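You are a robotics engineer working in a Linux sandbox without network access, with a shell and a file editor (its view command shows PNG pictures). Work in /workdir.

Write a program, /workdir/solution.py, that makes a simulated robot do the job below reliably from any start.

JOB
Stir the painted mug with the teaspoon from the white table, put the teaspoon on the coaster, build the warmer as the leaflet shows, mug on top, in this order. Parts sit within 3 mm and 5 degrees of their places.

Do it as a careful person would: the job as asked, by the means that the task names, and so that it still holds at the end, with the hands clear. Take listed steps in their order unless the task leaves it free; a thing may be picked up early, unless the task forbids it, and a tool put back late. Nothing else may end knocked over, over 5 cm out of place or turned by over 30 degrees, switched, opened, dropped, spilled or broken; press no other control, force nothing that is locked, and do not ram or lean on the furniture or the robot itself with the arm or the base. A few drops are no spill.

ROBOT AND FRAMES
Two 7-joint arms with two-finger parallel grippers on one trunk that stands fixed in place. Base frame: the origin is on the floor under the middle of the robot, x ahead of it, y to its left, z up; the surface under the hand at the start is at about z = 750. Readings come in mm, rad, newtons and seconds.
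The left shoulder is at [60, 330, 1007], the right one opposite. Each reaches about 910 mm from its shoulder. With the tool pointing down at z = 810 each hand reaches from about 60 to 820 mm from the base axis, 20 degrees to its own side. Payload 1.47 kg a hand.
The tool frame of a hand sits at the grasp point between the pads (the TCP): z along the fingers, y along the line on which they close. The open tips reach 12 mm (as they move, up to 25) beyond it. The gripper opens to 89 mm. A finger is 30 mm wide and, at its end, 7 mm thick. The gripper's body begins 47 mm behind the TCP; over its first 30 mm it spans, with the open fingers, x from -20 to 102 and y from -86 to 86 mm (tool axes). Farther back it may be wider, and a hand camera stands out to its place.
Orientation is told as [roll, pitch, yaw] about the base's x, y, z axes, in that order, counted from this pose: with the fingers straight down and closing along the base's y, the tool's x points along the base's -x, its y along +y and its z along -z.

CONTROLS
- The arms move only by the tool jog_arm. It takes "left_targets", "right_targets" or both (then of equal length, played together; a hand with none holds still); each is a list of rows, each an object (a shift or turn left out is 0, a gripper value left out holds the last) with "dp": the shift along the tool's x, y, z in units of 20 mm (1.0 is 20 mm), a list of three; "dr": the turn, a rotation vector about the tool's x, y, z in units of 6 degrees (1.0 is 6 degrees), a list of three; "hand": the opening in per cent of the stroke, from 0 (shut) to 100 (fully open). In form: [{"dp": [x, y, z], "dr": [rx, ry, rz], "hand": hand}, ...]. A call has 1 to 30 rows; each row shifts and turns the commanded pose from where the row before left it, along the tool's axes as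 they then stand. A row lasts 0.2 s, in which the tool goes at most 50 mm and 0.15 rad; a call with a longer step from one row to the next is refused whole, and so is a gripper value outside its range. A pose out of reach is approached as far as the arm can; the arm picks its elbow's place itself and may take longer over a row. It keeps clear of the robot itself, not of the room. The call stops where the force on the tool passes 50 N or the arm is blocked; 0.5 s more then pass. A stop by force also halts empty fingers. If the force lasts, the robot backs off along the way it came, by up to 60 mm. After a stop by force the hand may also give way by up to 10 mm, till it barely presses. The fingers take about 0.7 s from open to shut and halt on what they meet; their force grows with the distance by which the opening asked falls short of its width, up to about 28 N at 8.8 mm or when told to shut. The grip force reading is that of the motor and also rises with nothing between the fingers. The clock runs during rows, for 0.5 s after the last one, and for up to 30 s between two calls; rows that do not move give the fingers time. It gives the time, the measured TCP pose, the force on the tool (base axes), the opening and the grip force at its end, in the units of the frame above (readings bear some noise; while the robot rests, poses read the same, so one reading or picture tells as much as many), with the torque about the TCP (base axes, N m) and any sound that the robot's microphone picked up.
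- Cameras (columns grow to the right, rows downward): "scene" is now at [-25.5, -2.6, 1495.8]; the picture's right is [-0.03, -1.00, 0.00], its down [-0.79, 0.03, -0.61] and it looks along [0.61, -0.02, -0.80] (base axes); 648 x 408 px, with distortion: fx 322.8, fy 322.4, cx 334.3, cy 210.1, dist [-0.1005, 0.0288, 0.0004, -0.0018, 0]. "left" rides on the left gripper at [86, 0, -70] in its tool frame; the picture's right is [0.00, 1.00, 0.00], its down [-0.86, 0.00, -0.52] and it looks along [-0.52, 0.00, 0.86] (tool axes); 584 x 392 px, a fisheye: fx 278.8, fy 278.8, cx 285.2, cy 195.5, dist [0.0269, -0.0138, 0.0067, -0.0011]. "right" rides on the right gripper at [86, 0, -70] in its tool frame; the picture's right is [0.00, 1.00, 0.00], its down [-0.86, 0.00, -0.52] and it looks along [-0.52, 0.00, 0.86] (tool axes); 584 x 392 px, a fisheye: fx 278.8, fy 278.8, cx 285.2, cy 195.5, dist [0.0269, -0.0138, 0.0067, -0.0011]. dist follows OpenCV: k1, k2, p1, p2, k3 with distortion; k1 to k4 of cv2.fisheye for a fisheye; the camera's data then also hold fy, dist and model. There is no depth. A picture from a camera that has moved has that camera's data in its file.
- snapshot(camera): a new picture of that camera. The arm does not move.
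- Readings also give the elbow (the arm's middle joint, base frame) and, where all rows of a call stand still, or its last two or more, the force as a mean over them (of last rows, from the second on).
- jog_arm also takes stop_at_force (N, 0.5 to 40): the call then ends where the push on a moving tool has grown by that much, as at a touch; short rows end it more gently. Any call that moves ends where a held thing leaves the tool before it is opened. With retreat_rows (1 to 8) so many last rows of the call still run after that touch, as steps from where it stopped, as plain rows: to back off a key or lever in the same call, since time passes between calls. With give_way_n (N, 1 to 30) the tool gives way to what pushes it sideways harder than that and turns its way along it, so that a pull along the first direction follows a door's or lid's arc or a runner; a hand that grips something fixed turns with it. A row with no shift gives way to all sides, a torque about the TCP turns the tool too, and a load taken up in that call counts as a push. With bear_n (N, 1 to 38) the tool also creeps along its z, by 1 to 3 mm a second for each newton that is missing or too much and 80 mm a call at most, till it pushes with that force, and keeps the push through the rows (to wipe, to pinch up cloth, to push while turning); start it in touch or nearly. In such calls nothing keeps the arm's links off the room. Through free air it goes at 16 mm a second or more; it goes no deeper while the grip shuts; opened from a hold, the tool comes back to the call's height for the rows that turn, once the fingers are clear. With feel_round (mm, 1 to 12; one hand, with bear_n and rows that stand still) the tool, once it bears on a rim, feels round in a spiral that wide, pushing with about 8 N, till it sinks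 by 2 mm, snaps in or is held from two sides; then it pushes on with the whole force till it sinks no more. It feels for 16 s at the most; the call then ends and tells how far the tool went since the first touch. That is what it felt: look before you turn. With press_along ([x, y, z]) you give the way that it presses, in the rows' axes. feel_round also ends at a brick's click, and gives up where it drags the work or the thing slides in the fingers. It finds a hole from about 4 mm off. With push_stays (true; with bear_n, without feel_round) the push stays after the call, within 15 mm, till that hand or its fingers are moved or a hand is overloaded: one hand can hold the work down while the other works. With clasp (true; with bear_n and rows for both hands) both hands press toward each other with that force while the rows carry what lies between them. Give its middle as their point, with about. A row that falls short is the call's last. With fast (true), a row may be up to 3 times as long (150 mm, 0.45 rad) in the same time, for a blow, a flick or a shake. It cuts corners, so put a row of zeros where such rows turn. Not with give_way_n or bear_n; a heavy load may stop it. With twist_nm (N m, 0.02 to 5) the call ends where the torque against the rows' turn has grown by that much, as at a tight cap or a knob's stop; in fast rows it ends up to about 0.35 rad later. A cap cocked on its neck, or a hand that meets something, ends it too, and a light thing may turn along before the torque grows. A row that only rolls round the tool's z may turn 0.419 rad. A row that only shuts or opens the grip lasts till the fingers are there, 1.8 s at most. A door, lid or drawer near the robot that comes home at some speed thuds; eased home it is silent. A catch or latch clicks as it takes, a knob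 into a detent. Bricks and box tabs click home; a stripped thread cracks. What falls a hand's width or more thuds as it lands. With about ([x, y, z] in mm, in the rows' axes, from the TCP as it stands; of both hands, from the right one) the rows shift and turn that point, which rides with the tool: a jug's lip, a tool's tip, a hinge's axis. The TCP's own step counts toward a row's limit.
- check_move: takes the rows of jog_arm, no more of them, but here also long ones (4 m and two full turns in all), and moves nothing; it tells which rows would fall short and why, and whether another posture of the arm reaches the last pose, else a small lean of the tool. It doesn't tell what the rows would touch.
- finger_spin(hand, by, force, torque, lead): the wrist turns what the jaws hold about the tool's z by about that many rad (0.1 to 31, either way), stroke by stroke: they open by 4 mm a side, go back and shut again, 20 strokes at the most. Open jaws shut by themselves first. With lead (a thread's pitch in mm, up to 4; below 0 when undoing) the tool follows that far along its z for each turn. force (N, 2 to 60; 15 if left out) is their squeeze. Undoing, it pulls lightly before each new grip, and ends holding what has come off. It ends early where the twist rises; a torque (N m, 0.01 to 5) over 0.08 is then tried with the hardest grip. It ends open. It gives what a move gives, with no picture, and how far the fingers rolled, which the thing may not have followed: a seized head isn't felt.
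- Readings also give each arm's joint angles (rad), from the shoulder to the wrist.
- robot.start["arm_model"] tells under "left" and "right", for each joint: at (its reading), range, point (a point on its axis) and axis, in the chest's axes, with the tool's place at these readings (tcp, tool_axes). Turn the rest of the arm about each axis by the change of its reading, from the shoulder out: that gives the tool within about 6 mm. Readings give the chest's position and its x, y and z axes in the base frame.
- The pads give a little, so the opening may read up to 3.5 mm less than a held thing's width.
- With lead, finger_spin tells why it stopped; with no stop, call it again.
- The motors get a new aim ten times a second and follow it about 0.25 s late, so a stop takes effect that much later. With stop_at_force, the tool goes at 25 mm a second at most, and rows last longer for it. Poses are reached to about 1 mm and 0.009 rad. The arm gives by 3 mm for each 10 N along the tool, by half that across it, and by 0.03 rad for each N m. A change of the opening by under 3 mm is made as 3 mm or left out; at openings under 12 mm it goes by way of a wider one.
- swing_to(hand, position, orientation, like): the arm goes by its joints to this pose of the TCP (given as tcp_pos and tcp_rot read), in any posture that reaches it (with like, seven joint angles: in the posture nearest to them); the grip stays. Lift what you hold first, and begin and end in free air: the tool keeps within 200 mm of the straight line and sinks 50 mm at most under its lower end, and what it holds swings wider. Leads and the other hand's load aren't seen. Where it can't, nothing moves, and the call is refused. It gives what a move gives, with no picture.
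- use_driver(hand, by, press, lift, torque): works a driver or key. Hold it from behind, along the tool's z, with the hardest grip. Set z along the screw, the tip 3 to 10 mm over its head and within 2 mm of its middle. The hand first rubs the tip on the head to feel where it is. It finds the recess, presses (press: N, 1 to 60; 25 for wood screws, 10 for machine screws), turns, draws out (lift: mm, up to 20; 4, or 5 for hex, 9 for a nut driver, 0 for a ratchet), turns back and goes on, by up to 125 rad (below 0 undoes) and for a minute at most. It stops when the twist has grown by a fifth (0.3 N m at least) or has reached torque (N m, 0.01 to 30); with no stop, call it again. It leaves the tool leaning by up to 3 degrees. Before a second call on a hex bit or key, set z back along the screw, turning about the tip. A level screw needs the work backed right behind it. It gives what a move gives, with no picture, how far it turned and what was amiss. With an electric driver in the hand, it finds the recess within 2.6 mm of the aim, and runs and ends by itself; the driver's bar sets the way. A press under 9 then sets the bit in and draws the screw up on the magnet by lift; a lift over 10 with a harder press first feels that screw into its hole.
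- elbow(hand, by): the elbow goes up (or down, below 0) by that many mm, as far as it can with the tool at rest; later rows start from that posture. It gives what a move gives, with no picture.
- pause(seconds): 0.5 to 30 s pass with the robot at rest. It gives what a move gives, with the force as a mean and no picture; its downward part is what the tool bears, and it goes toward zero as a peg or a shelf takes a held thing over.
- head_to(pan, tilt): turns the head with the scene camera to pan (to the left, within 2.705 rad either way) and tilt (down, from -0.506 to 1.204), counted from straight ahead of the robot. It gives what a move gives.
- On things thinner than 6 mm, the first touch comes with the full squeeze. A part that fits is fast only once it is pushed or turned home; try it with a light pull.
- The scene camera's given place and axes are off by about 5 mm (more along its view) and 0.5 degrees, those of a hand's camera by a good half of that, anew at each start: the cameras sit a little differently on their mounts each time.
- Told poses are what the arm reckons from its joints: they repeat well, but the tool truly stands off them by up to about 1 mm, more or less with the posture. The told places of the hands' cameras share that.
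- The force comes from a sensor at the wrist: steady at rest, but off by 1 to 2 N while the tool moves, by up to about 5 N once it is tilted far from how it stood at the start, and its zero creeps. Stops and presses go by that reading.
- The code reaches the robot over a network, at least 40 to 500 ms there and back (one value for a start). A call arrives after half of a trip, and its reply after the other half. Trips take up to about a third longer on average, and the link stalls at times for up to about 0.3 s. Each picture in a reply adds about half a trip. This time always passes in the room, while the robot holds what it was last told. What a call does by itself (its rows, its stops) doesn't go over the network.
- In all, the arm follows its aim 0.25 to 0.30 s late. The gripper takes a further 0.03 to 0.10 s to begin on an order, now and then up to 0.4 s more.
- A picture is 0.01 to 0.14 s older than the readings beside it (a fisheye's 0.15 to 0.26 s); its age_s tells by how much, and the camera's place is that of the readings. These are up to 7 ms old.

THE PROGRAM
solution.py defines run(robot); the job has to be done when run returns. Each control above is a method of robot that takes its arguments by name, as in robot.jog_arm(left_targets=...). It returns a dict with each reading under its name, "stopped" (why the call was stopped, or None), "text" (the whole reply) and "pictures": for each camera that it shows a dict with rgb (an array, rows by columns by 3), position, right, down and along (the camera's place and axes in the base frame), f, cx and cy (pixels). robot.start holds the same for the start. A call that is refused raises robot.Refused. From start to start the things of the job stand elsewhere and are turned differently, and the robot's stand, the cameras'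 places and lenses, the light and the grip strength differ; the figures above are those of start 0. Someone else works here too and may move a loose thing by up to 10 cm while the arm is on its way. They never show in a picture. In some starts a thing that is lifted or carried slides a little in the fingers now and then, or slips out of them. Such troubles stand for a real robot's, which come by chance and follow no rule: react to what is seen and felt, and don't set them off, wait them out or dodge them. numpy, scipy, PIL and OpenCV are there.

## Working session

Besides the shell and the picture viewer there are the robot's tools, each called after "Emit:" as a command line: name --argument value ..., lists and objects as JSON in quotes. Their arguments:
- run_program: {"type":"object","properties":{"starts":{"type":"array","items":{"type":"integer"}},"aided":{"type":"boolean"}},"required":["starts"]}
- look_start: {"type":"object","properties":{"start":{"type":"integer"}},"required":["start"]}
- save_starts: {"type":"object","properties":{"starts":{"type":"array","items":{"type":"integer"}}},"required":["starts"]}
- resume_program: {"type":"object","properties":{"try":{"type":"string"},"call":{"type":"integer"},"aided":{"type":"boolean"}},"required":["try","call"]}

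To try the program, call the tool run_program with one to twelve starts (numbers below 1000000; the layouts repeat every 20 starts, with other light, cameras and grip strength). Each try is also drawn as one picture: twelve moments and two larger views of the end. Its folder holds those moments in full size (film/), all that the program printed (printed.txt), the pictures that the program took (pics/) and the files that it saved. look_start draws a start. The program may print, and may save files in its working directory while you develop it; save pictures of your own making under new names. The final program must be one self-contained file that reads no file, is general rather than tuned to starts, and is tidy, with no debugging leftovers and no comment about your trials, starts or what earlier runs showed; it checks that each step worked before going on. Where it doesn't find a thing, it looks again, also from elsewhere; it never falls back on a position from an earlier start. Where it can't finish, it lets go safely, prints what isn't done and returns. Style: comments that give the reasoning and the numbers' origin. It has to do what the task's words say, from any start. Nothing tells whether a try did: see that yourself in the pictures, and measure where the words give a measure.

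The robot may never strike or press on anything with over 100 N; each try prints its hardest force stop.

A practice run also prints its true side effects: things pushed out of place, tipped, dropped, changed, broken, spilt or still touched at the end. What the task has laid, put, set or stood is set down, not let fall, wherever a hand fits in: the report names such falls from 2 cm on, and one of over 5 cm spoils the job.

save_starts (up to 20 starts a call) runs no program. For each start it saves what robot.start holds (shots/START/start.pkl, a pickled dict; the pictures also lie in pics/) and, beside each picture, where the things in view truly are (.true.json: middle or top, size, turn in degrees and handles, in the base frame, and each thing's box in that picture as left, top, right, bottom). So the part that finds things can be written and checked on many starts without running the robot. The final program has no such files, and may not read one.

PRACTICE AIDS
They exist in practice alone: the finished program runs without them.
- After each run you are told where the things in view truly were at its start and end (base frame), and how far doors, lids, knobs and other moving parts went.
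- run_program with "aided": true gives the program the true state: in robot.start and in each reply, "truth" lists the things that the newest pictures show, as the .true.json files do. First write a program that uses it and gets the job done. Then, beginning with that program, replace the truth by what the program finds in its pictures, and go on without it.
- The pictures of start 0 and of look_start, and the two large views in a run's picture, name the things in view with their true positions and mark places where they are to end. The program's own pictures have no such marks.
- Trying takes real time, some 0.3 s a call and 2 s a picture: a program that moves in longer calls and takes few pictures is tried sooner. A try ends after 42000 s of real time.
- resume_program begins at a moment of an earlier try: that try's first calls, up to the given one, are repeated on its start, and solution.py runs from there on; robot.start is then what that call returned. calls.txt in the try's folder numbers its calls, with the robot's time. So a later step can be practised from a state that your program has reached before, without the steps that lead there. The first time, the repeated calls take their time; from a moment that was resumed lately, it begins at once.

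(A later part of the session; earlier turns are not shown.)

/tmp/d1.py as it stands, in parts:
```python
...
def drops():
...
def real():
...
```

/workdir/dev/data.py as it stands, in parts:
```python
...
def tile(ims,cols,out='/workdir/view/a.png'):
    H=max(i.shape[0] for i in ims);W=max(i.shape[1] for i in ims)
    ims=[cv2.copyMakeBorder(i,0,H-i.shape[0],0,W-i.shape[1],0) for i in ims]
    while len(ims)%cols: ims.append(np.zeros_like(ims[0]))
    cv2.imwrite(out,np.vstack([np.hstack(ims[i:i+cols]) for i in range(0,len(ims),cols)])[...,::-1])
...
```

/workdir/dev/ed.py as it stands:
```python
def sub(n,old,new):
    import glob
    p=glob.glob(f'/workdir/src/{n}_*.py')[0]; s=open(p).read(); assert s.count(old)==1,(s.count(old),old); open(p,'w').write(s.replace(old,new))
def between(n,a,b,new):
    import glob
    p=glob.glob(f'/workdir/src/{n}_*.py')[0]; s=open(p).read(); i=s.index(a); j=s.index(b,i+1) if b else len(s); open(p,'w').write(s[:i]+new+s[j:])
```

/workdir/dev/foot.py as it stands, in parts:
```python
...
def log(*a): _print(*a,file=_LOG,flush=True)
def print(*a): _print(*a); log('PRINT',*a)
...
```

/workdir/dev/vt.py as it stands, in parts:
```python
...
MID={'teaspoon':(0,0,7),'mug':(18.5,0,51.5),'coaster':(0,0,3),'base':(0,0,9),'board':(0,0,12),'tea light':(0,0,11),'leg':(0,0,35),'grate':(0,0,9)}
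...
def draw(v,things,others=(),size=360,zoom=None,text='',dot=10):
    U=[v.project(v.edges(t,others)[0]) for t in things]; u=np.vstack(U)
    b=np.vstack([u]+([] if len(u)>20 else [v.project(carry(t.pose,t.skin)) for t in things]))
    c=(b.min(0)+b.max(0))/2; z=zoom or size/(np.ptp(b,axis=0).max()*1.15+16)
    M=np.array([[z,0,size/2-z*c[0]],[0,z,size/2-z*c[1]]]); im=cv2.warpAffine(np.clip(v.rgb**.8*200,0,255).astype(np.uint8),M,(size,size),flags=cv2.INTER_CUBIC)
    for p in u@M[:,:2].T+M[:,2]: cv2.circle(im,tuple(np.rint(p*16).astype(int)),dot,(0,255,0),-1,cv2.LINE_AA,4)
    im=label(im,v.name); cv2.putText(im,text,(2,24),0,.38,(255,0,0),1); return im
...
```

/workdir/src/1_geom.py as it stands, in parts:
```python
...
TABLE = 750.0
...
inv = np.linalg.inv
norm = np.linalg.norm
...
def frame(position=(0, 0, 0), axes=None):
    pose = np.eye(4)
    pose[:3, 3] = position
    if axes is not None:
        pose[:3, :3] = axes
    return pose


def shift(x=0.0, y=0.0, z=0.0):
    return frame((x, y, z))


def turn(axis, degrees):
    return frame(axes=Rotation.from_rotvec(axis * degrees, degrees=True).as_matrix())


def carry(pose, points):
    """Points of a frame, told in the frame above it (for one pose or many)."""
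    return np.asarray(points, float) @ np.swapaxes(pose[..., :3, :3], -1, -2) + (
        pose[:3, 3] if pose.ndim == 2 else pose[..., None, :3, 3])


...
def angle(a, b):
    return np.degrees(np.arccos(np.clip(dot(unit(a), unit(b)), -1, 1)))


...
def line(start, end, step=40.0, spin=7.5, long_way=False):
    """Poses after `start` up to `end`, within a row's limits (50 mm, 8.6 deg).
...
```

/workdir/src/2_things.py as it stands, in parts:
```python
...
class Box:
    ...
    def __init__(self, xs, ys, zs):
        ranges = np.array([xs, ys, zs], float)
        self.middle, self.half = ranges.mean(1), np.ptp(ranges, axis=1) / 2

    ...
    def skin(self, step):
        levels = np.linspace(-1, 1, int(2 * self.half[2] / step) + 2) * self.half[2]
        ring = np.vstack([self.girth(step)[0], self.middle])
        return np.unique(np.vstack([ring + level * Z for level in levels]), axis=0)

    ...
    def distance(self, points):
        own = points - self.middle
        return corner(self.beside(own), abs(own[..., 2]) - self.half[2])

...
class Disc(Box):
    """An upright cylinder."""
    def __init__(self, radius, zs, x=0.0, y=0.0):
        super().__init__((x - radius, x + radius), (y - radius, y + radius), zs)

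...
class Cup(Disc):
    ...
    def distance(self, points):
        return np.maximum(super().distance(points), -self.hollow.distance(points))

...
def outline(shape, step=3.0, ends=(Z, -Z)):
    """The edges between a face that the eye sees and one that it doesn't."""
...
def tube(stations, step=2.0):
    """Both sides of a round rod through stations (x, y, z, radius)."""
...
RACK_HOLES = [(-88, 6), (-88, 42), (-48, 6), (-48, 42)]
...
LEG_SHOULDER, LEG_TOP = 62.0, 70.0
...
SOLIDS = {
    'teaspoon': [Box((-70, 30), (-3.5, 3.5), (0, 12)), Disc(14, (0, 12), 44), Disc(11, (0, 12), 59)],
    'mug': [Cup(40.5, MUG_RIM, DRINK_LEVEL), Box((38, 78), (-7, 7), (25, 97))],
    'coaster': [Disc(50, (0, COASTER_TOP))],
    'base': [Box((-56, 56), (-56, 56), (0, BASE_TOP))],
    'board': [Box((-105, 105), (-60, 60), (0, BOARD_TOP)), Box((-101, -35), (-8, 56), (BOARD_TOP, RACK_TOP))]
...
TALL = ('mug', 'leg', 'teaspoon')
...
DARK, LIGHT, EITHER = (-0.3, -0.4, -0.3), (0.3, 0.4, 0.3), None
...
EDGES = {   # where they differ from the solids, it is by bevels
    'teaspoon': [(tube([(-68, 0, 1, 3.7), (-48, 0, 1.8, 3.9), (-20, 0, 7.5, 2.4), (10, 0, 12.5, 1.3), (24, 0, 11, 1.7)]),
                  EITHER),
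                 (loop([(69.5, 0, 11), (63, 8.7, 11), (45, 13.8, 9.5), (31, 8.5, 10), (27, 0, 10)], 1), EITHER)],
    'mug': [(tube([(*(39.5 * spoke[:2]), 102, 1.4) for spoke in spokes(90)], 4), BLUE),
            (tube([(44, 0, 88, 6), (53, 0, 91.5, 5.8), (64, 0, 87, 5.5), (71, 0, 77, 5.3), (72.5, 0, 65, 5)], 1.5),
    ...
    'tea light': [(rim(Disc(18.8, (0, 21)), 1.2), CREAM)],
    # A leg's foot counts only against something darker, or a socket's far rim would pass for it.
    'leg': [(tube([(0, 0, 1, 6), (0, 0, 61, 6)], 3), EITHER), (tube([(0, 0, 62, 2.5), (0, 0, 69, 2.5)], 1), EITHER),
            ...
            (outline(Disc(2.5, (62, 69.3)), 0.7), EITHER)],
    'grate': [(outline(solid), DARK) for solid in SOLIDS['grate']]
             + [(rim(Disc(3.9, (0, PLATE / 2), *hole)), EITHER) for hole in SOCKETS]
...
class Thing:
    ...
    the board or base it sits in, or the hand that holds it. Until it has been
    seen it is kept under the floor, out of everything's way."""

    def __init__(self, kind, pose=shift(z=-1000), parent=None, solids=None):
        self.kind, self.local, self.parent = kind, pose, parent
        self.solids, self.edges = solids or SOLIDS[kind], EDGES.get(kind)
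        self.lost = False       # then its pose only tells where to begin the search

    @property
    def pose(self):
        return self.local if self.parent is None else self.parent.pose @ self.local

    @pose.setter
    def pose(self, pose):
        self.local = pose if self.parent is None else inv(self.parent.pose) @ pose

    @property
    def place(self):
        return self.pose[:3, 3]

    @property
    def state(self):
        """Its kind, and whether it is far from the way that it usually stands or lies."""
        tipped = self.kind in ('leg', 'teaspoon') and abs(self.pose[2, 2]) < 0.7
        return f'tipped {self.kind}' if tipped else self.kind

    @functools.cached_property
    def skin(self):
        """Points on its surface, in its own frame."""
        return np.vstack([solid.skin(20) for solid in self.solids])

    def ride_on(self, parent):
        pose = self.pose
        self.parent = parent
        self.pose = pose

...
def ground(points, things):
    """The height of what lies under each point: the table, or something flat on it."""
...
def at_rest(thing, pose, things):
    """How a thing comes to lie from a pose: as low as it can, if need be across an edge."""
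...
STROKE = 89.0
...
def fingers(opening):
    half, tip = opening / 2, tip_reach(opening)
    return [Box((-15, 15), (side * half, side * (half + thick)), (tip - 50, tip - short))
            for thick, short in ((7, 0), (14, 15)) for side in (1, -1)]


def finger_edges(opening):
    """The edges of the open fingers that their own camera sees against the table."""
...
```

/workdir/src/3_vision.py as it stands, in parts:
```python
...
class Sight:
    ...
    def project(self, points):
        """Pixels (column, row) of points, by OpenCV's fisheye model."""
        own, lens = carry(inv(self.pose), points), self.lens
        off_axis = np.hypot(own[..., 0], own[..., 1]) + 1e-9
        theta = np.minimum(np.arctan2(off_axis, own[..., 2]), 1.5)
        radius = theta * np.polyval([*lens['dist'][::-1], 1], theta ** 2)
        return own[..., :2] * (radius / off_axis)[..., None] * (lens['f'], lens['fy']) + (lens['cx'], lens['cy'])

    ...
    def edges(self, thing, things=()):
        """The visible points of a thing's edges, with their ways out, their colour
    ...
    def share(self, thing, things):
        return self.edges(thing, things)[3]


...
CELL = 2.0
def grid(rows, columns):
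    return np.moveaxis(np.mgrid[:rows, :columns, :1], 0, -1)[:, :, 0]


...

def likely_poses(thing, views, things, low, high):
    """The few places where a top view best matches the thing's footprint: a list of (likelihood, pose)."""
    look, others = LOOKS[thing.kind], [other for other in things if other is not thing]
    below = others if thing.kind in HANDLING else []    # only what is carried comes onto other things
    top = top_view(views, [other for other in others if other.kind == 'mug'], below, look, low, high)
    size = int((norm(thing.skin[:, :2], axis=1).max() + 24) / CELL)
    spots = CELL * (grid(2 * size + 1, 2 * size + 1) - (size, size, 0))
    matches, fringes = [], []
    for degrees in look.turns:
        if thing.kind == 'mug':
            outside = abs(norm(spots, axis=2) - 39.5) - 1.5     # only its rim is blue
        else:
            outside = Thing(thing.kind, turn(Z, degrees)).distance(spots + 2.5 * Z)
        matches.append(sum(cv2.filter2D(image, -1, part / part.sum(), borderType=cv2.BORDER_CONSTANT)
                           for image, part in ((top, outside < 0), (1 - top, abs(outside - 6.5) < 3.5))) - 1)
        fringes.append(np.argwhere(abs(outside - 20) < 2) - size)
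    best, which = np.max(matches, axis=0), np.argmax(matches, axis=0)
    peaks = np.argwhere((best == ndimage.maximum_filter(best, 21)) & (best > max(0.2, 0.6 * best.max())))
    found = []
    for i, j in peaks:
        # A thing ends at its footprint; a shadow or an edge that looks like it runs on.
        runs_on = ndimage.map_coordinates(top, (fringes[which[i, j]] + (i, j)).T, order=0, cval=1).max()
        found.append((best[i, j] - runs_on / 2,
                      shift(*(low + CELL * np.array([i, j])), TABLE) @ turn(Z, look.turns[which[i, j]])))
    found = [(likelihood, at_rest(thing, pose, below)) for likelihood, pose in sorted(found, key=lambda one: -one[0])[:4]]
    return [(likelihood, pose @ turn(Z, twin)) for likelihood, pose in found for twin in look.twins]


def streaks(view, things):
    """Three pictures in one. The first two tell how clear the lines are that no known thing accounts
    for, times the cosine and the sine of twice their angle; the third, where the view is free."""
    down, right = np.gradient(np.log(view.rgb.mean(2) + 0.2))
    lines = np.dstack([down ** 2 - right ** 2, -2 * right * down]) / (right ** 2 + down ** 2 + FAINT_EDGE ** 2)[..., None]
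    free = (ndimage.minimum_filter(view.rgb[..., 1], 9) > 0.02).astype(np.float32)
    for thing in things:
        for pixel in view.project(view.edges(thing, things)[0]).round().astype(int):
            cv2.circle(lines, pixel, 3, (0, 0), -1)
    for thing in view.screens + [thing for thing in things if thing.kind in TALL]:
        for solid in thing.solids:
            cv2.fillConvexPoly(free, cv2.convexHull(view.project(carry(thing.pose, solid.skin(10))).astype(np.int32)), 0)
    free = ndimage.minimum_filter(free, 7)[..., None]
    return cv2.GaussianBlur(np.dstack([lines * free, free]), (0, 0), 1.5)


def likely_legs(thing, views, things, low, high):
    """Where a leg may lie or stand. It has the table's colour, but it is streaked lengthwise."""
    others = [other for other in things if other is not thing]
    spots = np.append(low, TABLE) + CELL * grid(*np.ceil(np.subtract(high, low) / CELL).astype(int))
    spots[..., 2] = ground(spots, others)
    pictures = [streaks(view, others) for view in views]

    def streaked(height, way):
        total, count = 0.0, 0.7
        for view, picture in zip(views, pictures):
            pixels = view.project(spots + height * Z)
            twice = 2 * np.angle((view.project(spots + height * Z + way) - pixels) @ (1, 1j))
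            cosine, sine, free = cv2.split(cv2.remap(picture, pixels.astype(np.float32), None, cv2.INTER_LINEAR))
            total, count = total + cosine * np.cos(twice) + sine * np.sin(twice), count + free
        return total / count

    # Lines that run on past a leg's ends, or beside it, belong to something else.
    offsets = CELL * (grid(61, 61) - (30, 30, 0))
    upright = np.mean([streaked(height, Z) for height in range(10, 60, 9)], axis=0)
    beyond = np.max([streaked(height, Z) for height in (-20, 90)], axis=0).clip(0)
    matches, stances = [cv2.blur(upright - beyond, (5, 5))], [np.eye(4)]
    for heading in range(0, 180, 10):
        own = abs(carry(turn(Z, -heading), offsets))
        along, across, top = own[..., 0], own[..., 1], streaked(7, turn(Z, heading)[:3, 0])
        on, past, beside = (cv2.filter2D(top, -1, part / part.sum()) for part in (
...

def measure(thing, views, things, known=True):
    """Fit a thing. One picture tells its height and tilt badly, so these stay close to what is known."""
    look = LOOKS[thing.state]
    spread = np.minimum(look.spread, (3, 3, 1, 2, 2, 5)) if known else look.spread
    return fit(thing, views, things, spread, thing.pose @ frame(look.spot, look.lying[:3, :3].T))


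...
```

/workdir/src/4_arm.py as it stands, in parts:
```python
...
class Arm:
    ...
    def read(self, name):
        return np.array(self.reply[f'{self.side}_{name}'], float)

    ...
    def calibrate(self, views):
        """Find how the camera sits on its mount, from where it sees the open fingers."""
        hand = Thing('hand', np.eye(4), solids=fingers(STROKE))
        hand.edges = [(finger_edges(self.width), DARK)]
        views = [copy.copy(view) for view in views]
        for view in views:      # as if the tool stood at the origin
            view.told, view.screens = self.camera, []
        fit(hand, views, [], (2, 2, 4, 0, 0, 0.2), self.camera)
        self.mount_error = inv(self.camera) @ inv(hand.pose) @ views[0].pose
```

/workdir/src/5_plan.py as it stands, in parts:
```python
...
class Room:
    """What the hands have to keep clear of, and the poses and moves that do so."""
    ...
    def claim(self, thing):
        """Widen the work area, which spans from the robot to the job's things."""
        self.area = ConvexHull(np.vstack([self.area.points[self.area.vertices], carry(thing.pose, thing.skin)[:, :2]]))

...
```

View /workdir/view/a.png

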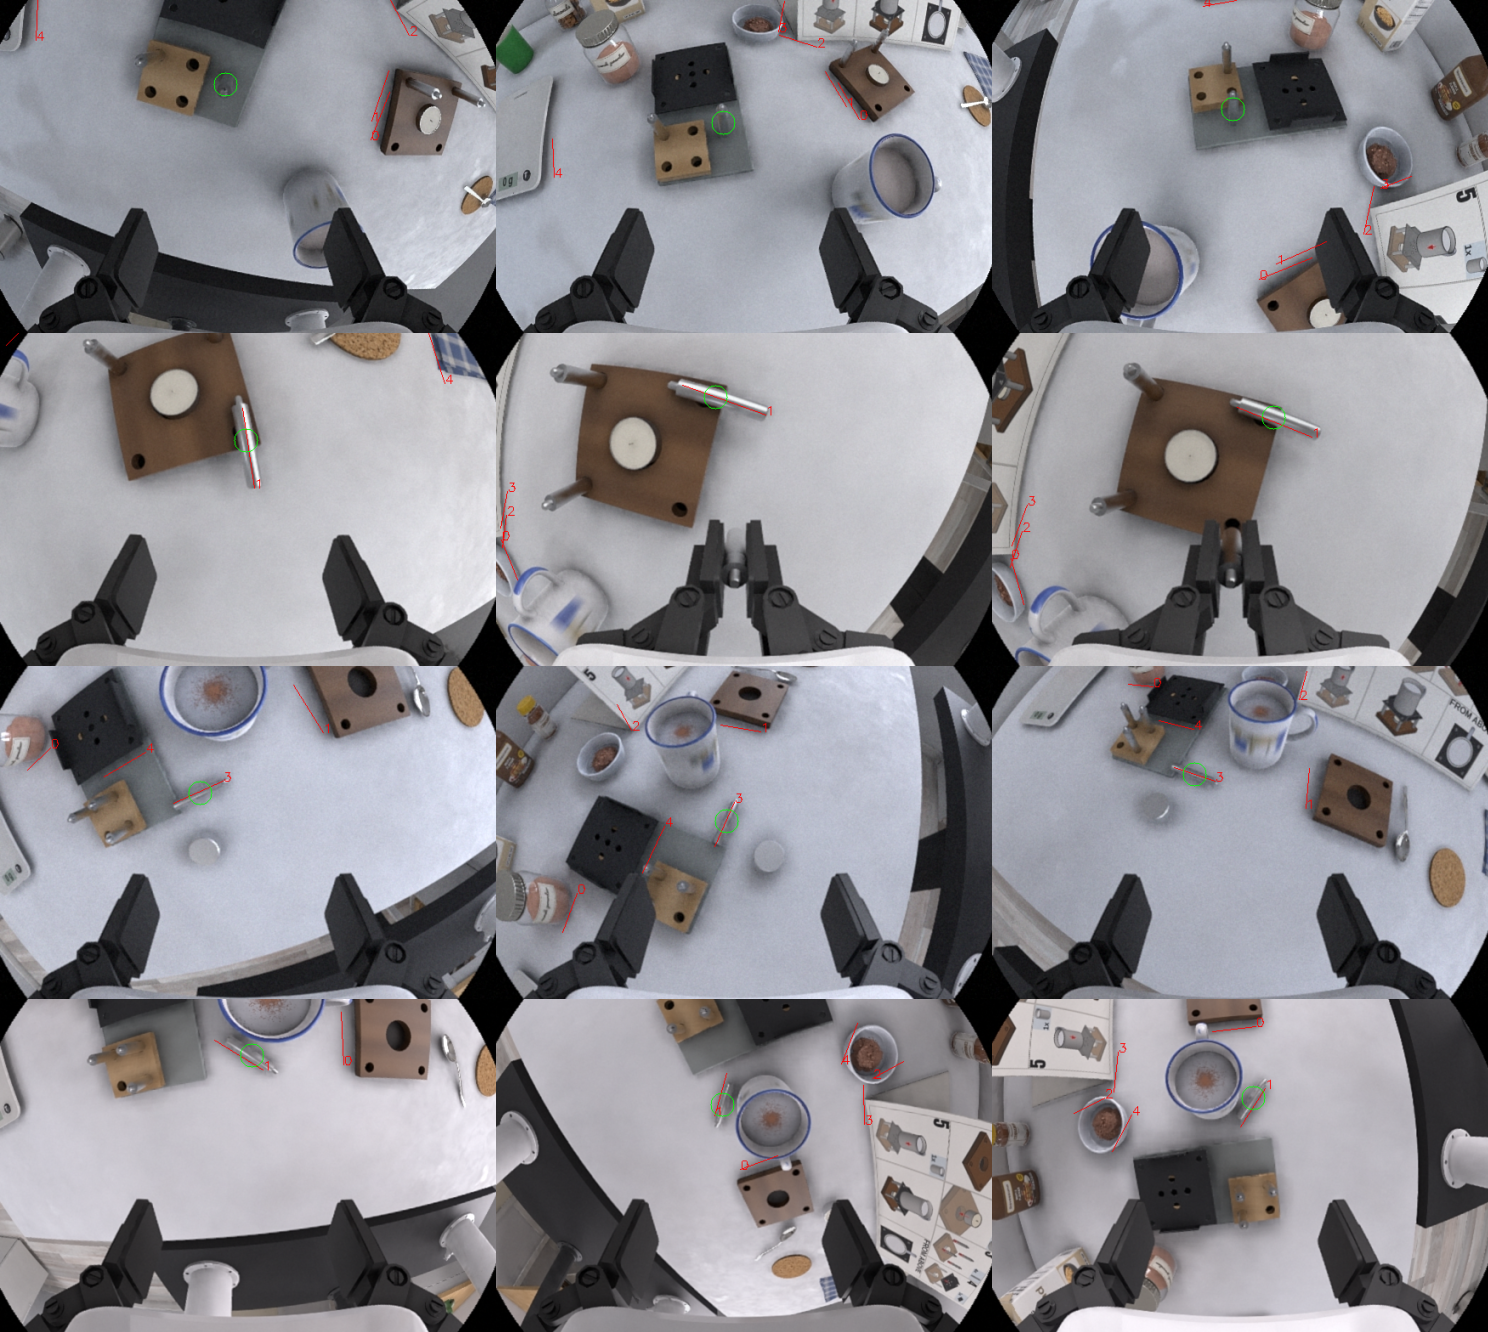

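```bash
cd /workdir && cat > /tmp/ed1.py <<'E'
exec(open('/workdir/dev/ed.py').read())
between(3,'def streaks(','def measure(','''def streaks(view, things):
    """Four pictures in one: how clear the fine lines are that no known thing accounts for; that
    times the cosine and the sine of twice their angle; and where the view is free."""
    grey = np.log(view.rgb.mean(2) + 0.2)
    down, right = np.gradient(grey - cv2.GaussianBlur(grey, (0, 0), P[0]))     # without soft shadows
    square = right ** 2 + down ** 2
    lines = np.dstack([square, down ** 2 - right ** 2, -2 * right * down]) / (square + P[1] ** 2)[..., None]
    free = (ndimage.minimum_filter(view.rgb[..., 1], 9) > 0.02).astype(np.float32)
    for thing in things:
        for pixel in view.project(view.edges(thing, things)[0]).round().astype(int):
            cv2.circle(free, pixel, P[2], 0, -1)
    for thing in view.screens + [thing for thing in things if thing.kind in TALL]:
        for solid in thing.solids:
            cv2.fillConvexPoly(free, cv2.convexHull(view.project(carry(thing.pose, solid.skin(10))).astype(np.int32)), 0)
    free = ndimage.minimum_filter(free, 7)[..., None]
    return cv2.GaussianBlur(np.dstack([lines * free, free]), (0, 0), 1.5)


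def likely_legs(thing, views, things, low, high, inside):
    """Where a leg may lie or stand. It mirrors what is round it, but it is streaked lengthwise."""
    others = [other for other in things if other is not thing]
    spots = np.append(low, TABLE) + CELL * grid(*np.ceil(np.subtract(high, low) / CELL).astype(int))
    spots[..., 2] = ground(spots, others)
    pictures = [streaks(view, others) for view in views]

    def lines(height, way=None):
        """For each view and spot: how clear the lines along a way (or any) are, and how free the view."""
        for view, picture in zip(views, pictures):
            pixels = view.project(spots + height * Z)
            clear, cosine, sine, free = cv2.split(cv2.remap(picture, pixels.astype(np.float32), None, cv2.INTER_LINEAR))
            if way is not None:
                twice = 2 * np.angle((view.project(spots + height * Z + way) - pixels) @ (1, 1j))
                clear = cosine * np.cos(twice) + sine * np.sin(twice)
            yield np.dstack([clear, free])

    def mean(total, part):
        clear, free = cv2.split(cv2.filter2D(total, -1, part / part.sum()))
        return clear / (free + 0.7)

    # Lines that run on past a leg's ends, or beside it, belong to something else.
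    offsets = CELL * (grid(61, 61) - (30, 30, 0))
    radius, top = norm(offsets, axis=2), sum(lines(64))
    body = sum(sum(lines(height, Z)) for height in range(15, 60, 10)) / 5
    matches = [(mean(top, radius < 6) - mean(top, abs(radius - 13) < 3) + mean(body, radius < 7)) * P[3]]
    stances = [np.eye(4)]
    for heading in range(0, 180, 10):
        along, across, _ = cv2.split(abs(carry(turn(Z, -heading), offsets)))
        body = sum(lines(7, turn(Z, heading)[:3, 0]))
        matches.append(mean(body, (along < 32) & (across < 7)) - mean(body, (abs(along - 48) < 8) & (across < 7)).clip(0)
                       - mean(body, (along < 32) & (abs(across - 17) < 5)).clip(0))
        stances.append(shift(z=6) @ turn(Z, heading) @ turn(Y, 90) @ shift(z=-33))
    best, which = np.max(matches, axis=0) * inside(spots), np.argmax(matches, axis=0)
    peaks = np.argwhere((best == ndimage.maximum_filter(best, 15)) & (best > 0.05))
    return [(best[i, j], frame(spots[i, j]) @ stances[which[i, j]]) for i, j in sorted(peaks, key=lambda p: -best[tuple(p)])[:5]]


''')
E
python3 /tmp/ed1.py
cat >> /tmp/d1.py <<'E'
def inside_of(things):
    r=Room(things,[])
    for t in things:
        if t.place[2]>0: r.claim(t)
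    f=r.area.equations
    return lambda s:(s[...,:2]@f[:,:2].T+f[:,2]).max(-1)<30
E
cat > /tmp/d2.py <<'E'
exec(open('/tmp/d1.py').read())
D=[d for d in real()+drops() if d[0].kind=='leg']
for P in eval(sys.argv[1]):
  o=[]
  for th,things,views,t in D:
        G=likely_legs(th,views,things,th.place[:2]-280,th.place[:2]+280,inside_of(things))
        e=[norm(carry(p,MID['leg'])-t['centre'])<20 and (p[2,2]>.7)==(t['tilt']<30) for l,p in G]
        o.append('%s%02.0f/%02.0f'%('U'*(t['tilt']<30),100*max([l for (l,p),k in zip(G,e) if k]+[0]),100*max([l for (l,p),k in zip(G,e) if not k]+[0])))
  print(P,*o)
E
python3 /tmp/d2.py "[(2,.02,2,.6),(2,.01,2,.6),(1.3,.01,1,.6),(3,.015,2,.6)]"
```

```text
(2, 0.02, 2, 0.6) U26/37 34/27 48/26 45/28 U00/34 25/25 35/28 U00/35 U00/31 00/28 U00/29 U00/27 34/28 U00/27 31/26 35/24 29/30 26/30 23/31 29/37 U00/33 00/35 U17/27 45/23
(2, 0.01, 2, 0.6) U00/41 42/29 52/33 49/29 U00/35 30/26 41/30 U00/34 U00/32 00/34 U00/34 U00/39 38/32 U00/30 37/32 40/29 34/30 32/36 30/38 35/40 U00/33 00/42 U00/32 49/28
(1.3, 0.01, 1, 0.6) U25/36 35/29 51/28 46/28 U00/34 27/27 37/30 U00/33 U00/30 00/31 U00/29 U00/34 35/29 U00/27 34/29 37/28 33/31 31/32 27/35 34/42 U19/32 00/40 U18/29 48/26
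(3, 0.015, 2, 0.6) U27/44 42/30 48/32 47/28 U00/34 28/26 38/30 U00/35 U00/32 00/33 U00/31 U00/35 36/30 U00/30 35/33 37/28 31/30 27/34 00/34 31/38 U00/34 00/39 U00/29 45/25
```

```bash
cd /workdir; cat > /tmp/d3.py <<'E'
exec(open('/tmp/d1.py').read())
ims=[];P=(2,.015,2,.6)
for th,things,views,t in real()+drops():
    if th.kind=='leg' and views[0].name[4:11] in('104/227','111/190','118/162'):
        G=likely_legs(th,views,things,th.place[:2]-250,th.place[:2]+250,inside_of(things))
        for v in views:
            S=streaks(v,[o for o in things if o is not th])
            im=(np.dstack([S[...,0],S[...,0],S[...,0]+.3*(1-S[...,3])]).clip(0,1)*255).astype(np.uint8)
            for k,(l,p) in enumerate(G):
                a,b=v.project(carry(p,[(0,0,0),(0,0,66)])).astype(int); cv2.line(im,a,b,(255,0,0),1); cv2.putText(im,str(k),a,0,.5,(255,0,0))
            cv2.circle(im,v.project(np.array(t['centre'])).astype(int),24,(0,255,0),1)
            ims.append(cv2.resize(im,None,fx=.85,fy=.85,interpolation=cv2.INTER_AREA))
tile(ims,3)
E
python3 /tmp/d3.py
```

```text
(no output)
```

View /workdir/view/a.png

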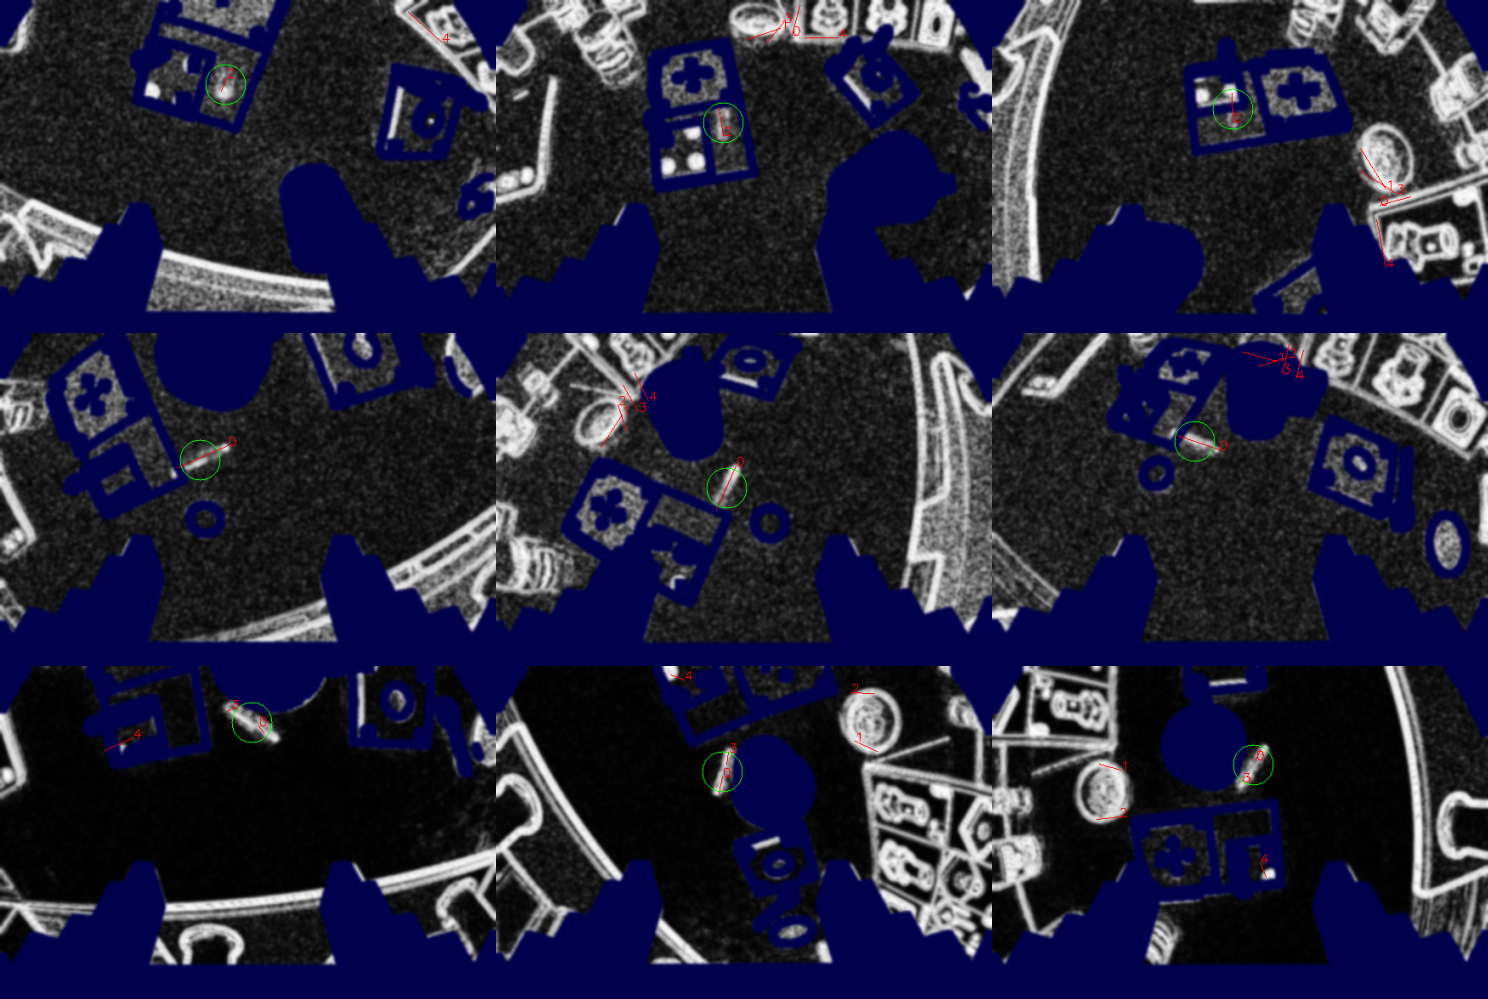

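```bash
cd /workdir && cat > /tmp/ed1.py <<'E'
exec(open('/workdir/dev/ed.py').read())
sub(3,'P[0]','2'); sub(3,'P[1] ** 2','FAINT_EDGE ** 2 / 3'); sub(3,'P[2]','1')
between(3,"    # Lines that run on past a leg's ends","def measure(",'''    def best_of(matches, stances):
        best, which = np.max(matches, axis=0) * inside(spots), np.argmax(matches, axis=0)
        return [(best[i, j], frame(spots[i, j]) @ stances[which[i, j]]) for i, j in peaks(best, 0.1)[:3]]

    # Of a standing leg, the top shows best.
    offsets = CELL * (grid(61, 61) - (30, 30, 0))
    radius, top = norm(offsets, axis=2), sum(lines(LEG_SHOULDER))
    body = sum(sum(lines(height, Z)) for height in range(15, 60, 10)) / 5
    found = best_of([0.6 * (mean(top, radius < 6) - mean(top, abs(radius - 13) < 3) + mean(body, radius < 7))], [np.eye(4)])
    # Lines that run on past a lying leg's ends, or beside it, belong to something else.
    matches, headings = [], [turn(Z, heading) for heading in range(0, 180, 10)]
    for heading in headings:
        along, across, _ = cv2.split(abs(carry(inv(heading), offsets)))
        body = sum(lines(7, heading[:3, 0]))
        matches.append(mean(body, (along < 32) & (across < 7)) - mean(body, (abs(along - 48) < 8) & (across < 7)).clip(0)
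                       - mean(body, (along < 32) & (abs(across - 17) < 5)).clip(0))
    return found + [(likelihood, at_rest(thing, pose @ turn(Y, way) @ shift(z=-LEG_TOP / 2), things))
                    for likelihood, pose in best_of(matches, headings) for way in (90, -90)]


''')
sub(3,'''def likely_poses(''','''def peaks(match, least):
    """The cells that match best within 20 mm round them, the very best first."""
    return sorted(map(tuple, np.argwhere((match == ndimage.maximum_filter(match, 21)) & (match > least))), key=lambda cell: -match[cell])


def likely_poses(''')
sub(3,'''    peaks = np.argwhere((best == ndimage.maximum_filter(best, 21)) & (best > max(0.2, 0.6 * best.max())))
    found = []
    for i, j in peaks:''','''    found = []
    for i, j in peaks(best, max(0.2, 0.6 * best.max())):''')
E
python3 /tmp/ed1.py; sed -i 's/max(-1)<30/max(-1)<-3/' /tmp/d1.py
cat > /tmp/d2.py <<'E'
exec(open('/tmp/d1.py').read())
D=[d for d in real()+drops() if d[0].kind=='leg']; ims=[]
for th,things,views,t in D:
    B=[o for o in things if o.kind=='board'][0]
    G=likely_legs(th,views,things,th.place[:2]-280,th.place[:2]+280,inside_of(things))+[(0.5,B.pose@shift(*h,8)) for h in RACK_HOLES]
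    o=[]
    for l,g in G:
        th.pose=g; sc=measure(th,views,things,False); sh=max(v.share(th,things) for v in views)
        if all(x.distance(carry(th.pose,35*Z))>3 for x in things if x.kind=='leg' and x is not th): o.append(((sc-.25)*sh+l/2,l,sc,sh,th.pose))
    o.sort(key=lambda x:-x[0])
    print(views[0].name[4:],t['tilt'],' | '.join('%s l%.2f s%.2f v%.1f e%.0f'%('U'*int(p[2,2]>.7),l,sc,sh,norm(carry(p,MID['leg'])-t['centre'])) for _,l,sc,sh,p in o[:4]))
    th.pose=o[0][4]
    if t['tilt']>5: ims+=[draw(v,[th],things,size=200,dot=6) for v in sorted(views,key=lambda v:-v.share(th,things))[:2]]
tile(ims,8)
E
python3 /tmp/d2.py
```

```text
104/227_r 0 U l0.26 s0.55 v1.0 e1 | U l0.50 s0.24 v0.7 e49 | U l0.50 s0.24 v0.7 e39 |  l0.18 s0.31 v0.8 e182
114/310_l 90  l0.42 s0.41 v1.0 e8 |  l0.42 s0.39 v1.0 e1 | U l0.50 s0.00 v0.0 e421 | U l0.50 s0.00 v0.0 e457
110/141_r 90  l0.52 s0.42 v1.0 e8 |  l0.52 s0.40 v1.0 e5 | U l0.50 s0.20 v0.7 e209 | U l0.17 s0.36 v0.7 e241
110/187_r 111  l0.49 s0.57 v0.7 e2 |  l0.49 s0.38 v1.0 e10 | U l0.50 s0.05 v0.7 e383 | U l0.50 s0.05 v0.7 e417
111/159_l 0 U l0.50 s0.69 v0.7 e2 | U l0.31 s0.52 v0.5 e325 | U l0.34 s0.24 v1.0 e365 |  l0.21 s0.25 v0.9 e320
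111/190_l 98  l0.29 s0.41 v1.0 e5 |  l0.29 s0.29 v0.8 e5 | U l0.50 s0.10 v0.7 e136 |  l0.23 s0.21 v1.0 e287
111/220_l 90  l0.40 s0.51 v1.0 e9 |  l0.40 s0.41 v1.0 e8 | U l0.50 s0.37 v0.7 e239 | U l0.50 s0.09 v0.3 e275
111/251_l 0 U l0.50 s0.61 v0.7 e2 | U l0.35 s0.31 v0.9 e273 | U l0.50 s0.17 v0.7 e33 | U l0.50 s0.09 v0.7 e39
115/127_l 0 U l0.50 s0.72 v0.7 e1 |  l0.13 s0.35 v0.7 e242 |  l0.16 s0.33 v0.3 e341 | U l0.26 s0.21 v0.8 e272
115/156_l 90  l0.21 s0.48 v0.9 e9 |  l0.21 s0.46 v0.5 e6 |  l0.21 s0.26 v1.0 e407 | U l0.50 s0.06 v0.7 e259
115/189_l 0 U l0.50 s0.60 v0.7 e1 | U l0.50 s0.10 v0.7 e52 |  l0.16 s0.28 v0.5 e299 | U l0.23 s0.21 v1.0 e211
115/219_l 0 U l0.50 s0.67 v0.7 e2 |  l0.21 s0.43 v0.9 e289 | U l0.50 s0.23 v0.7 e38 | U l0.14 s0.40 v0.7 e18
116/126_l 90  l0.38 s0.57 v1.0 e2 |  l0.38 s0.48 v1.0 e8 | U l0.50 s0.11 v0.7 e80 | U l0.19 s0.28 v0.8 e177
116/161_r 0 U l0.50 s0.45 v0.7 e2 | U l0.21 s0.40 v0.8 e22 | U l0.50 s0.19 v0.7 e38 | U l0.26 s0.29 v0.7 e107
116/192_l 90  l0.36 s0.41 v1.0 e4 |  l0.36 s0.32 v1.0 e11 | U l0.50 s0.23 v0.7 e142 | U l0.50 s0.23 v0.7 e146
116/222_l 90  l0.39 s0.46 v1.0 e2 |  l0.39 s0.37 v1.0 e8 | U l0.50 s0.25 v0.7 e114 | U l0.50 s0.19 v0.7 e132
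117/122_r 90  l0.34 s0.39 v1.0 e2 |  l0.34 s0.36 v1.0 e9 | U l0.50 s0.23 v0.7 e220 |  l0.19 s0.25 v1.0 e350
117/153_r 90  l0.36 s0.42 v1.0 e53 |  l0.32 s0.41 v0.8 e5 |  l0.36 s0.30 v1.0 e62 |  l0.32 s0.32 v1.0 e9
117/186_l 90  l0.36 s0.36 v1.0 e84 |  l0.36 s0.31 v1.0 e83 | U l0.50 s0.22 v0.7 e223 | U l0.50 s0.07 v0.7 e226
117/215_l 90  l0.34 s0.45 v1.0 e153 |  l0.34 s0.42 v1.0 e149 |  l0.35 s0.37 v1.0 e1 | U l0.39 s0.33 v0.9 e111
118/133_l 0 U l0.50 s0.73 v0.7 e1 |  l0.28 s0.34 v0.9 e249 |  l0.28 s0.31 v0.9 e249 | U l0.21 s0.36 v0.8 e17
118/162_l 90  l0.34 s0.35 v1.0 e4 | U l0.41 s0.27 v1.0 e31 |  l0.34 s0.28 v1.0 e9 |  l0.23 s0.33 v1.0 e128
118/192_l 0 U l0.50 s0.71 v0.7 e1 | U l0.50 s0.14 v0.7 e53 |  l0.14 s0.32 v1.0 e259 |  l0.14 s0.28 v1.0 e251
118/222_l 90  l0.48 s0.41 v1.0 e9 |  l0.48 s0.31 v1.0 e7 | U l0.50 s0.00 v0.0 e246 | U l0.50 s0.00 v0.0 e246
```

View /workdir/view/a.png

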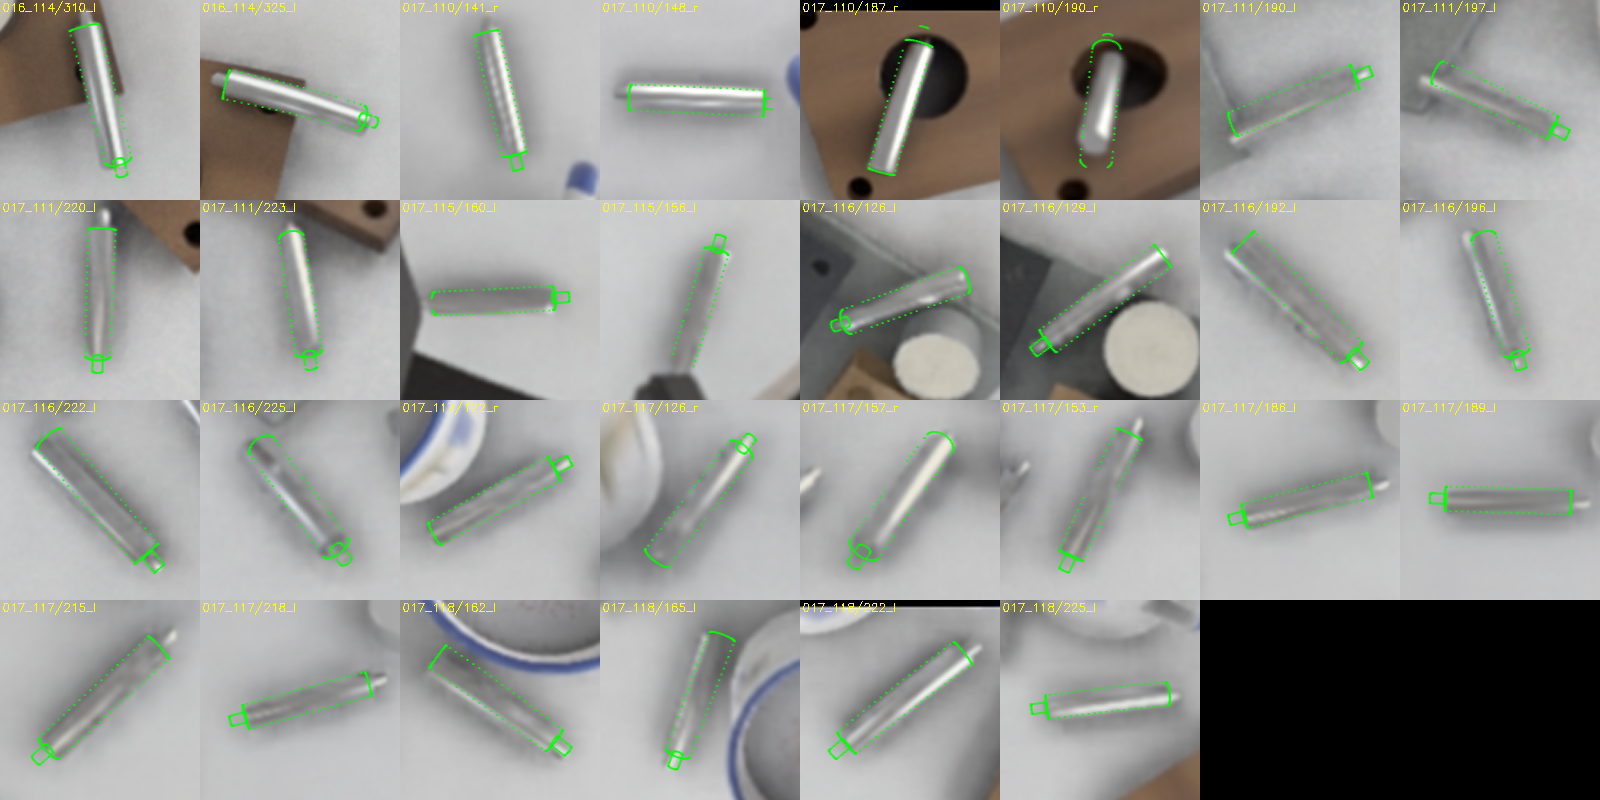

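```bash
cd /workdir && cat > /tmp/ed1.py <<'E'
exec(open('/workdir/dev/ed.py').read())
between(2,"    # A leg's foot counts only","    'grate': [(outline",'''    # A standing leg's foot counts only against something darker, or a socket's far rim would pass for it.
    'leg': [(tube([(0, 0, 1, 6), (0, 0, 61, 6)], 3), EITHER), (tube([(0, 0, 62, 2.5), (0, 0, 69, 2.5)], 1), EITHER),
            (outline(Disc(6, (0.7, 61.5)), 0.7, [Z]), EITHER), (outline(Disc(6, (0.7, 61.5)), 0.7, [-Z]), LIGHT),
            (outline(Disc(2.5, (62, 69.3)), 0.7), EITHER)],
    'tipped leg': [(tube([(0, 0, 1, 6), (0, 0, 61, 6)], 3), EITHER), (outline(Disc(6, (0.3, 61.7)), 1.5), EITHER),
                   (tube([(0, 0, 63, 2.3), (0, 0, 69, 2)], 0.5), EITHER), (outline(Disc(2, (62, 69.5)), 0.5, [Z]), EITHER)],
''')
sub(2,'''    def __init__(self, kind, pose=shift(z=-1000), parent=None, solids=None):
        self.kind, self.local, self.parent = kind, pose, parent
        self.solids, self.edges = solids or SOLIDS[kind], EDGES.get(kind)
''','''    def __init__(self, kind, pose=shift(z=-1000), parent=None, solids=None, edges=None):
        self.kind, self.local, self.parent = kind, pose, parent
        self.solids, self.usual_edges = solids or SOLIDS[kind], edges or EDGES.get(kind)
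''')
sub(2,'''    @functools.cached_property
    def skin''','''    @property
    def edges(self):
        return EDGES.get(self.state, self.usual_edges)

    @functools.cached_property
    def skin''')
sub(4,'''solids=fingers(STROKE))
        hand.edges = [(finger_edges(self.width), DARK)]
''','''solids=fingers(STROKE), edges=[(finger_edges(self.width), DARK)])
''')
E
python3 /tmp/ed1.py
cat > /tmp/d2.py <<'E'
exec(open('/tmp/d1.py').read())
D=[d for d in real()+drops() if d[0].kind=='leg' and d[3]['tilt']>5]
GG=[[(l,g) for l,g in likely_legs(th,views,things,th.place[:2]-280,th.place[:2]+280,inside_of(things)) if abs(g[2,2])<.7 and norm(carry(g,35*Z)-t['centre'])<20] for th,things,views,t in D]
E0=list(EDGES['tipped leg'])
for name,E in [('either',E0),('light pin',E0[:2]+[(e,LIGHT) for e,_ in E0[2:]])]:
  EDGES['tipped leg']=E; ims=[]; print(name)
  for (th,things,views,t),G in zip(D,GG):
    o=[]
    for l,g in G:
        th.pose=g; sc=measure(th,views,things,False); sh=max(v.share(th,things) for v in views); o.append(((sc-.25)*sh+l/2,l,sc,sh,th.pose))
    o.sort(key=lambda x:-x[0]); th.pose=o[0][4]@shift(z=62)@turn(X,180); sc=measure(th,views,things,False); sh=max(v.share(th,things) for v in views); o[1]=((sc-.25)*sh+l/2,l,sc,sh,th.pose);o.sort(key=lambda x:-x[0])
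    print(views[0].name[4:],t['tilt'],' | '.join('s%.2f v%.1f t%.0f e%s'%(sc,sh,angle(p[:3,2],Z),(carry(inv(p),t['centre'])-35*Z).round().astype(int)) for _,l,sc,sh,p in o[:4]))
    th.pose=o[0][4]
    ims+=[draw(v,[th],things,size=200,dot=6) for v in sorted(views,key=lambda v:-v.share(th,things))[:2]]
tile(ims,8)
E
python3 /tmp/d2.py
```

```text
either
114/310_l 90 s0.69 v1.0 t89 e[1 0 0] | s0.41 v1.0 t91 e[ 1  1 -8]
110/141_r 90 s0.57 v1.0 t91 e[ 1 -3 -1] | s0.45 v1.0 t89 e[ 1  3 -7]
110/187_r 111 s0.48 v1.0 t94 e[-4  1  4] | s0.43 v1.0 t85 e[-5 -1 -7]
111/190_l 98 s0.48 v1.0 t98 e[ 0  4 -1] | s0.35 v1.0 t82 e[ 1 -3 -5]
111/220_l 90 s0.68 v1.0 t91 e[0 1 1] | s0.47 v1.0 t90 e[-2 -2 -9]
115/156_l 90 s0.58 v0.9 t90 e[ 4 -1 -2] | s0.71 v0.6 t89 e[ 4  0 -1]
116/126_l 90 s0.68 v1.0 t90 e[1 0 0] | s0.42 v1.0 t90 e[ 1  0 -8]
116/192_l 90 s0.55 v1.0 t89 e[0 4 0] | s0.43 v1.0 t93 e[ 0 -5 -7]
116/222_l 90 s0.58 v1.0 t88 e[-1  3  0] | s0.47 v1.0 t92 e[ 0 -1 -8]
117/122_r 90 s0.58 v1.0 t91 e[0 2 0] | s0.38 v1.0 t90 e[ 0 -2 -8]
117/153_r 90 s0.58 v0.7 t91 e[-1  5  1] | s0.37 v0.9 t90 e[-2 -6 -9]
117/186_l 90 s0.51 v0.9 t88 e[ 0 -5  0] | s0.31 v0.9 t92 e[ 1  7 -7]
117/215_l 90 s0.53 v1.0 t92 e[ 1  0 -1] | s0.33 v1.0 t88 e[ 1 -1 -7]
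118/162_l 90 s0.50 v1.0 t90 e[ 0  4 -1] | s0.31 v1.0 t90 e[ 0 -5 -7]
118/222_l 90 s0.55 v1.0 t90 e[0 1 0] | s0.38 v1.0 t91 e[ 0 -1 -8]
light pin
114/310_l 90 s0.68 v1.0 t89 e[1 0 0] | s0.41 v1.0 t91 e[ 1  1 -8]
110/141_r 90 s0.53 v1.0 t90 e[ 0 -2  0] | s0.29 v1.0 t91 e[-1  3 -8]
110/187_r 111 s0.44 v1.0 t85 e[9 0 1] | s0.40 v1.0 t97 e[ 9 -1 -1]
111/190_l 98 s0.45 v1.0 t98 e[ 0  4 -2] | s0.40 v1.0 t82 e[ 1 -1 -3]
111/220_l 90 s0.68 v1.0 t91 e[0 1 1] | s0.44 v1.0 t90 e[-2 -2 -8]
115/156_l 90 s0.70 v0.6 t89 e[-4  0 -1] | s0.44 v0.9 t91 e[-4 -1 -8]
116/126_l 90 s0.68 v1.0 t90 e[1 0 0] | s0.41 v1.0 t90 e[ 1  0 -8]
116/192_l 90 s0.49 v1.0 t90 e[ 1  4 -1] | s0.37 v1.0 t90 e[-1 -5 -7]
116/222_l 90 s0.46 v1.0 t89 e[ 0  0 -8] | s0.45 v1.0 t90 e[ 0 -2  0]
117/122_r 90 s0.59 v1.0 t90 e[0 2 0] | s0.34 v1.0 t90 e[-1 -2 -8]
117/153_r 90 s0.59 v0.7 t91 e[-1  5  1] | s0.34 v0.9 t90 e[-2 -6 -9]
117/186_l 90 s0.45 v0.9 t90 e[ 2 -4  0] | s0.26 v0.9 t91 e[ 1  6 -7]
117/215_l 90 s0.53 v1.0 t92 e[ 1  0 -1] | s0.35 v1.0 t88 e[ 3 -1  0]
118/162_l 90 s0.50 v1.0 t90 e[0 4 0] | s0.28 v1.0 t90 e[ 0 -5 -7]
118/222_l 90 s0.54 v1.0 t90 e[0 1 0] | s0.35 v1.0 t91 e[ 0 -1 -8]
```

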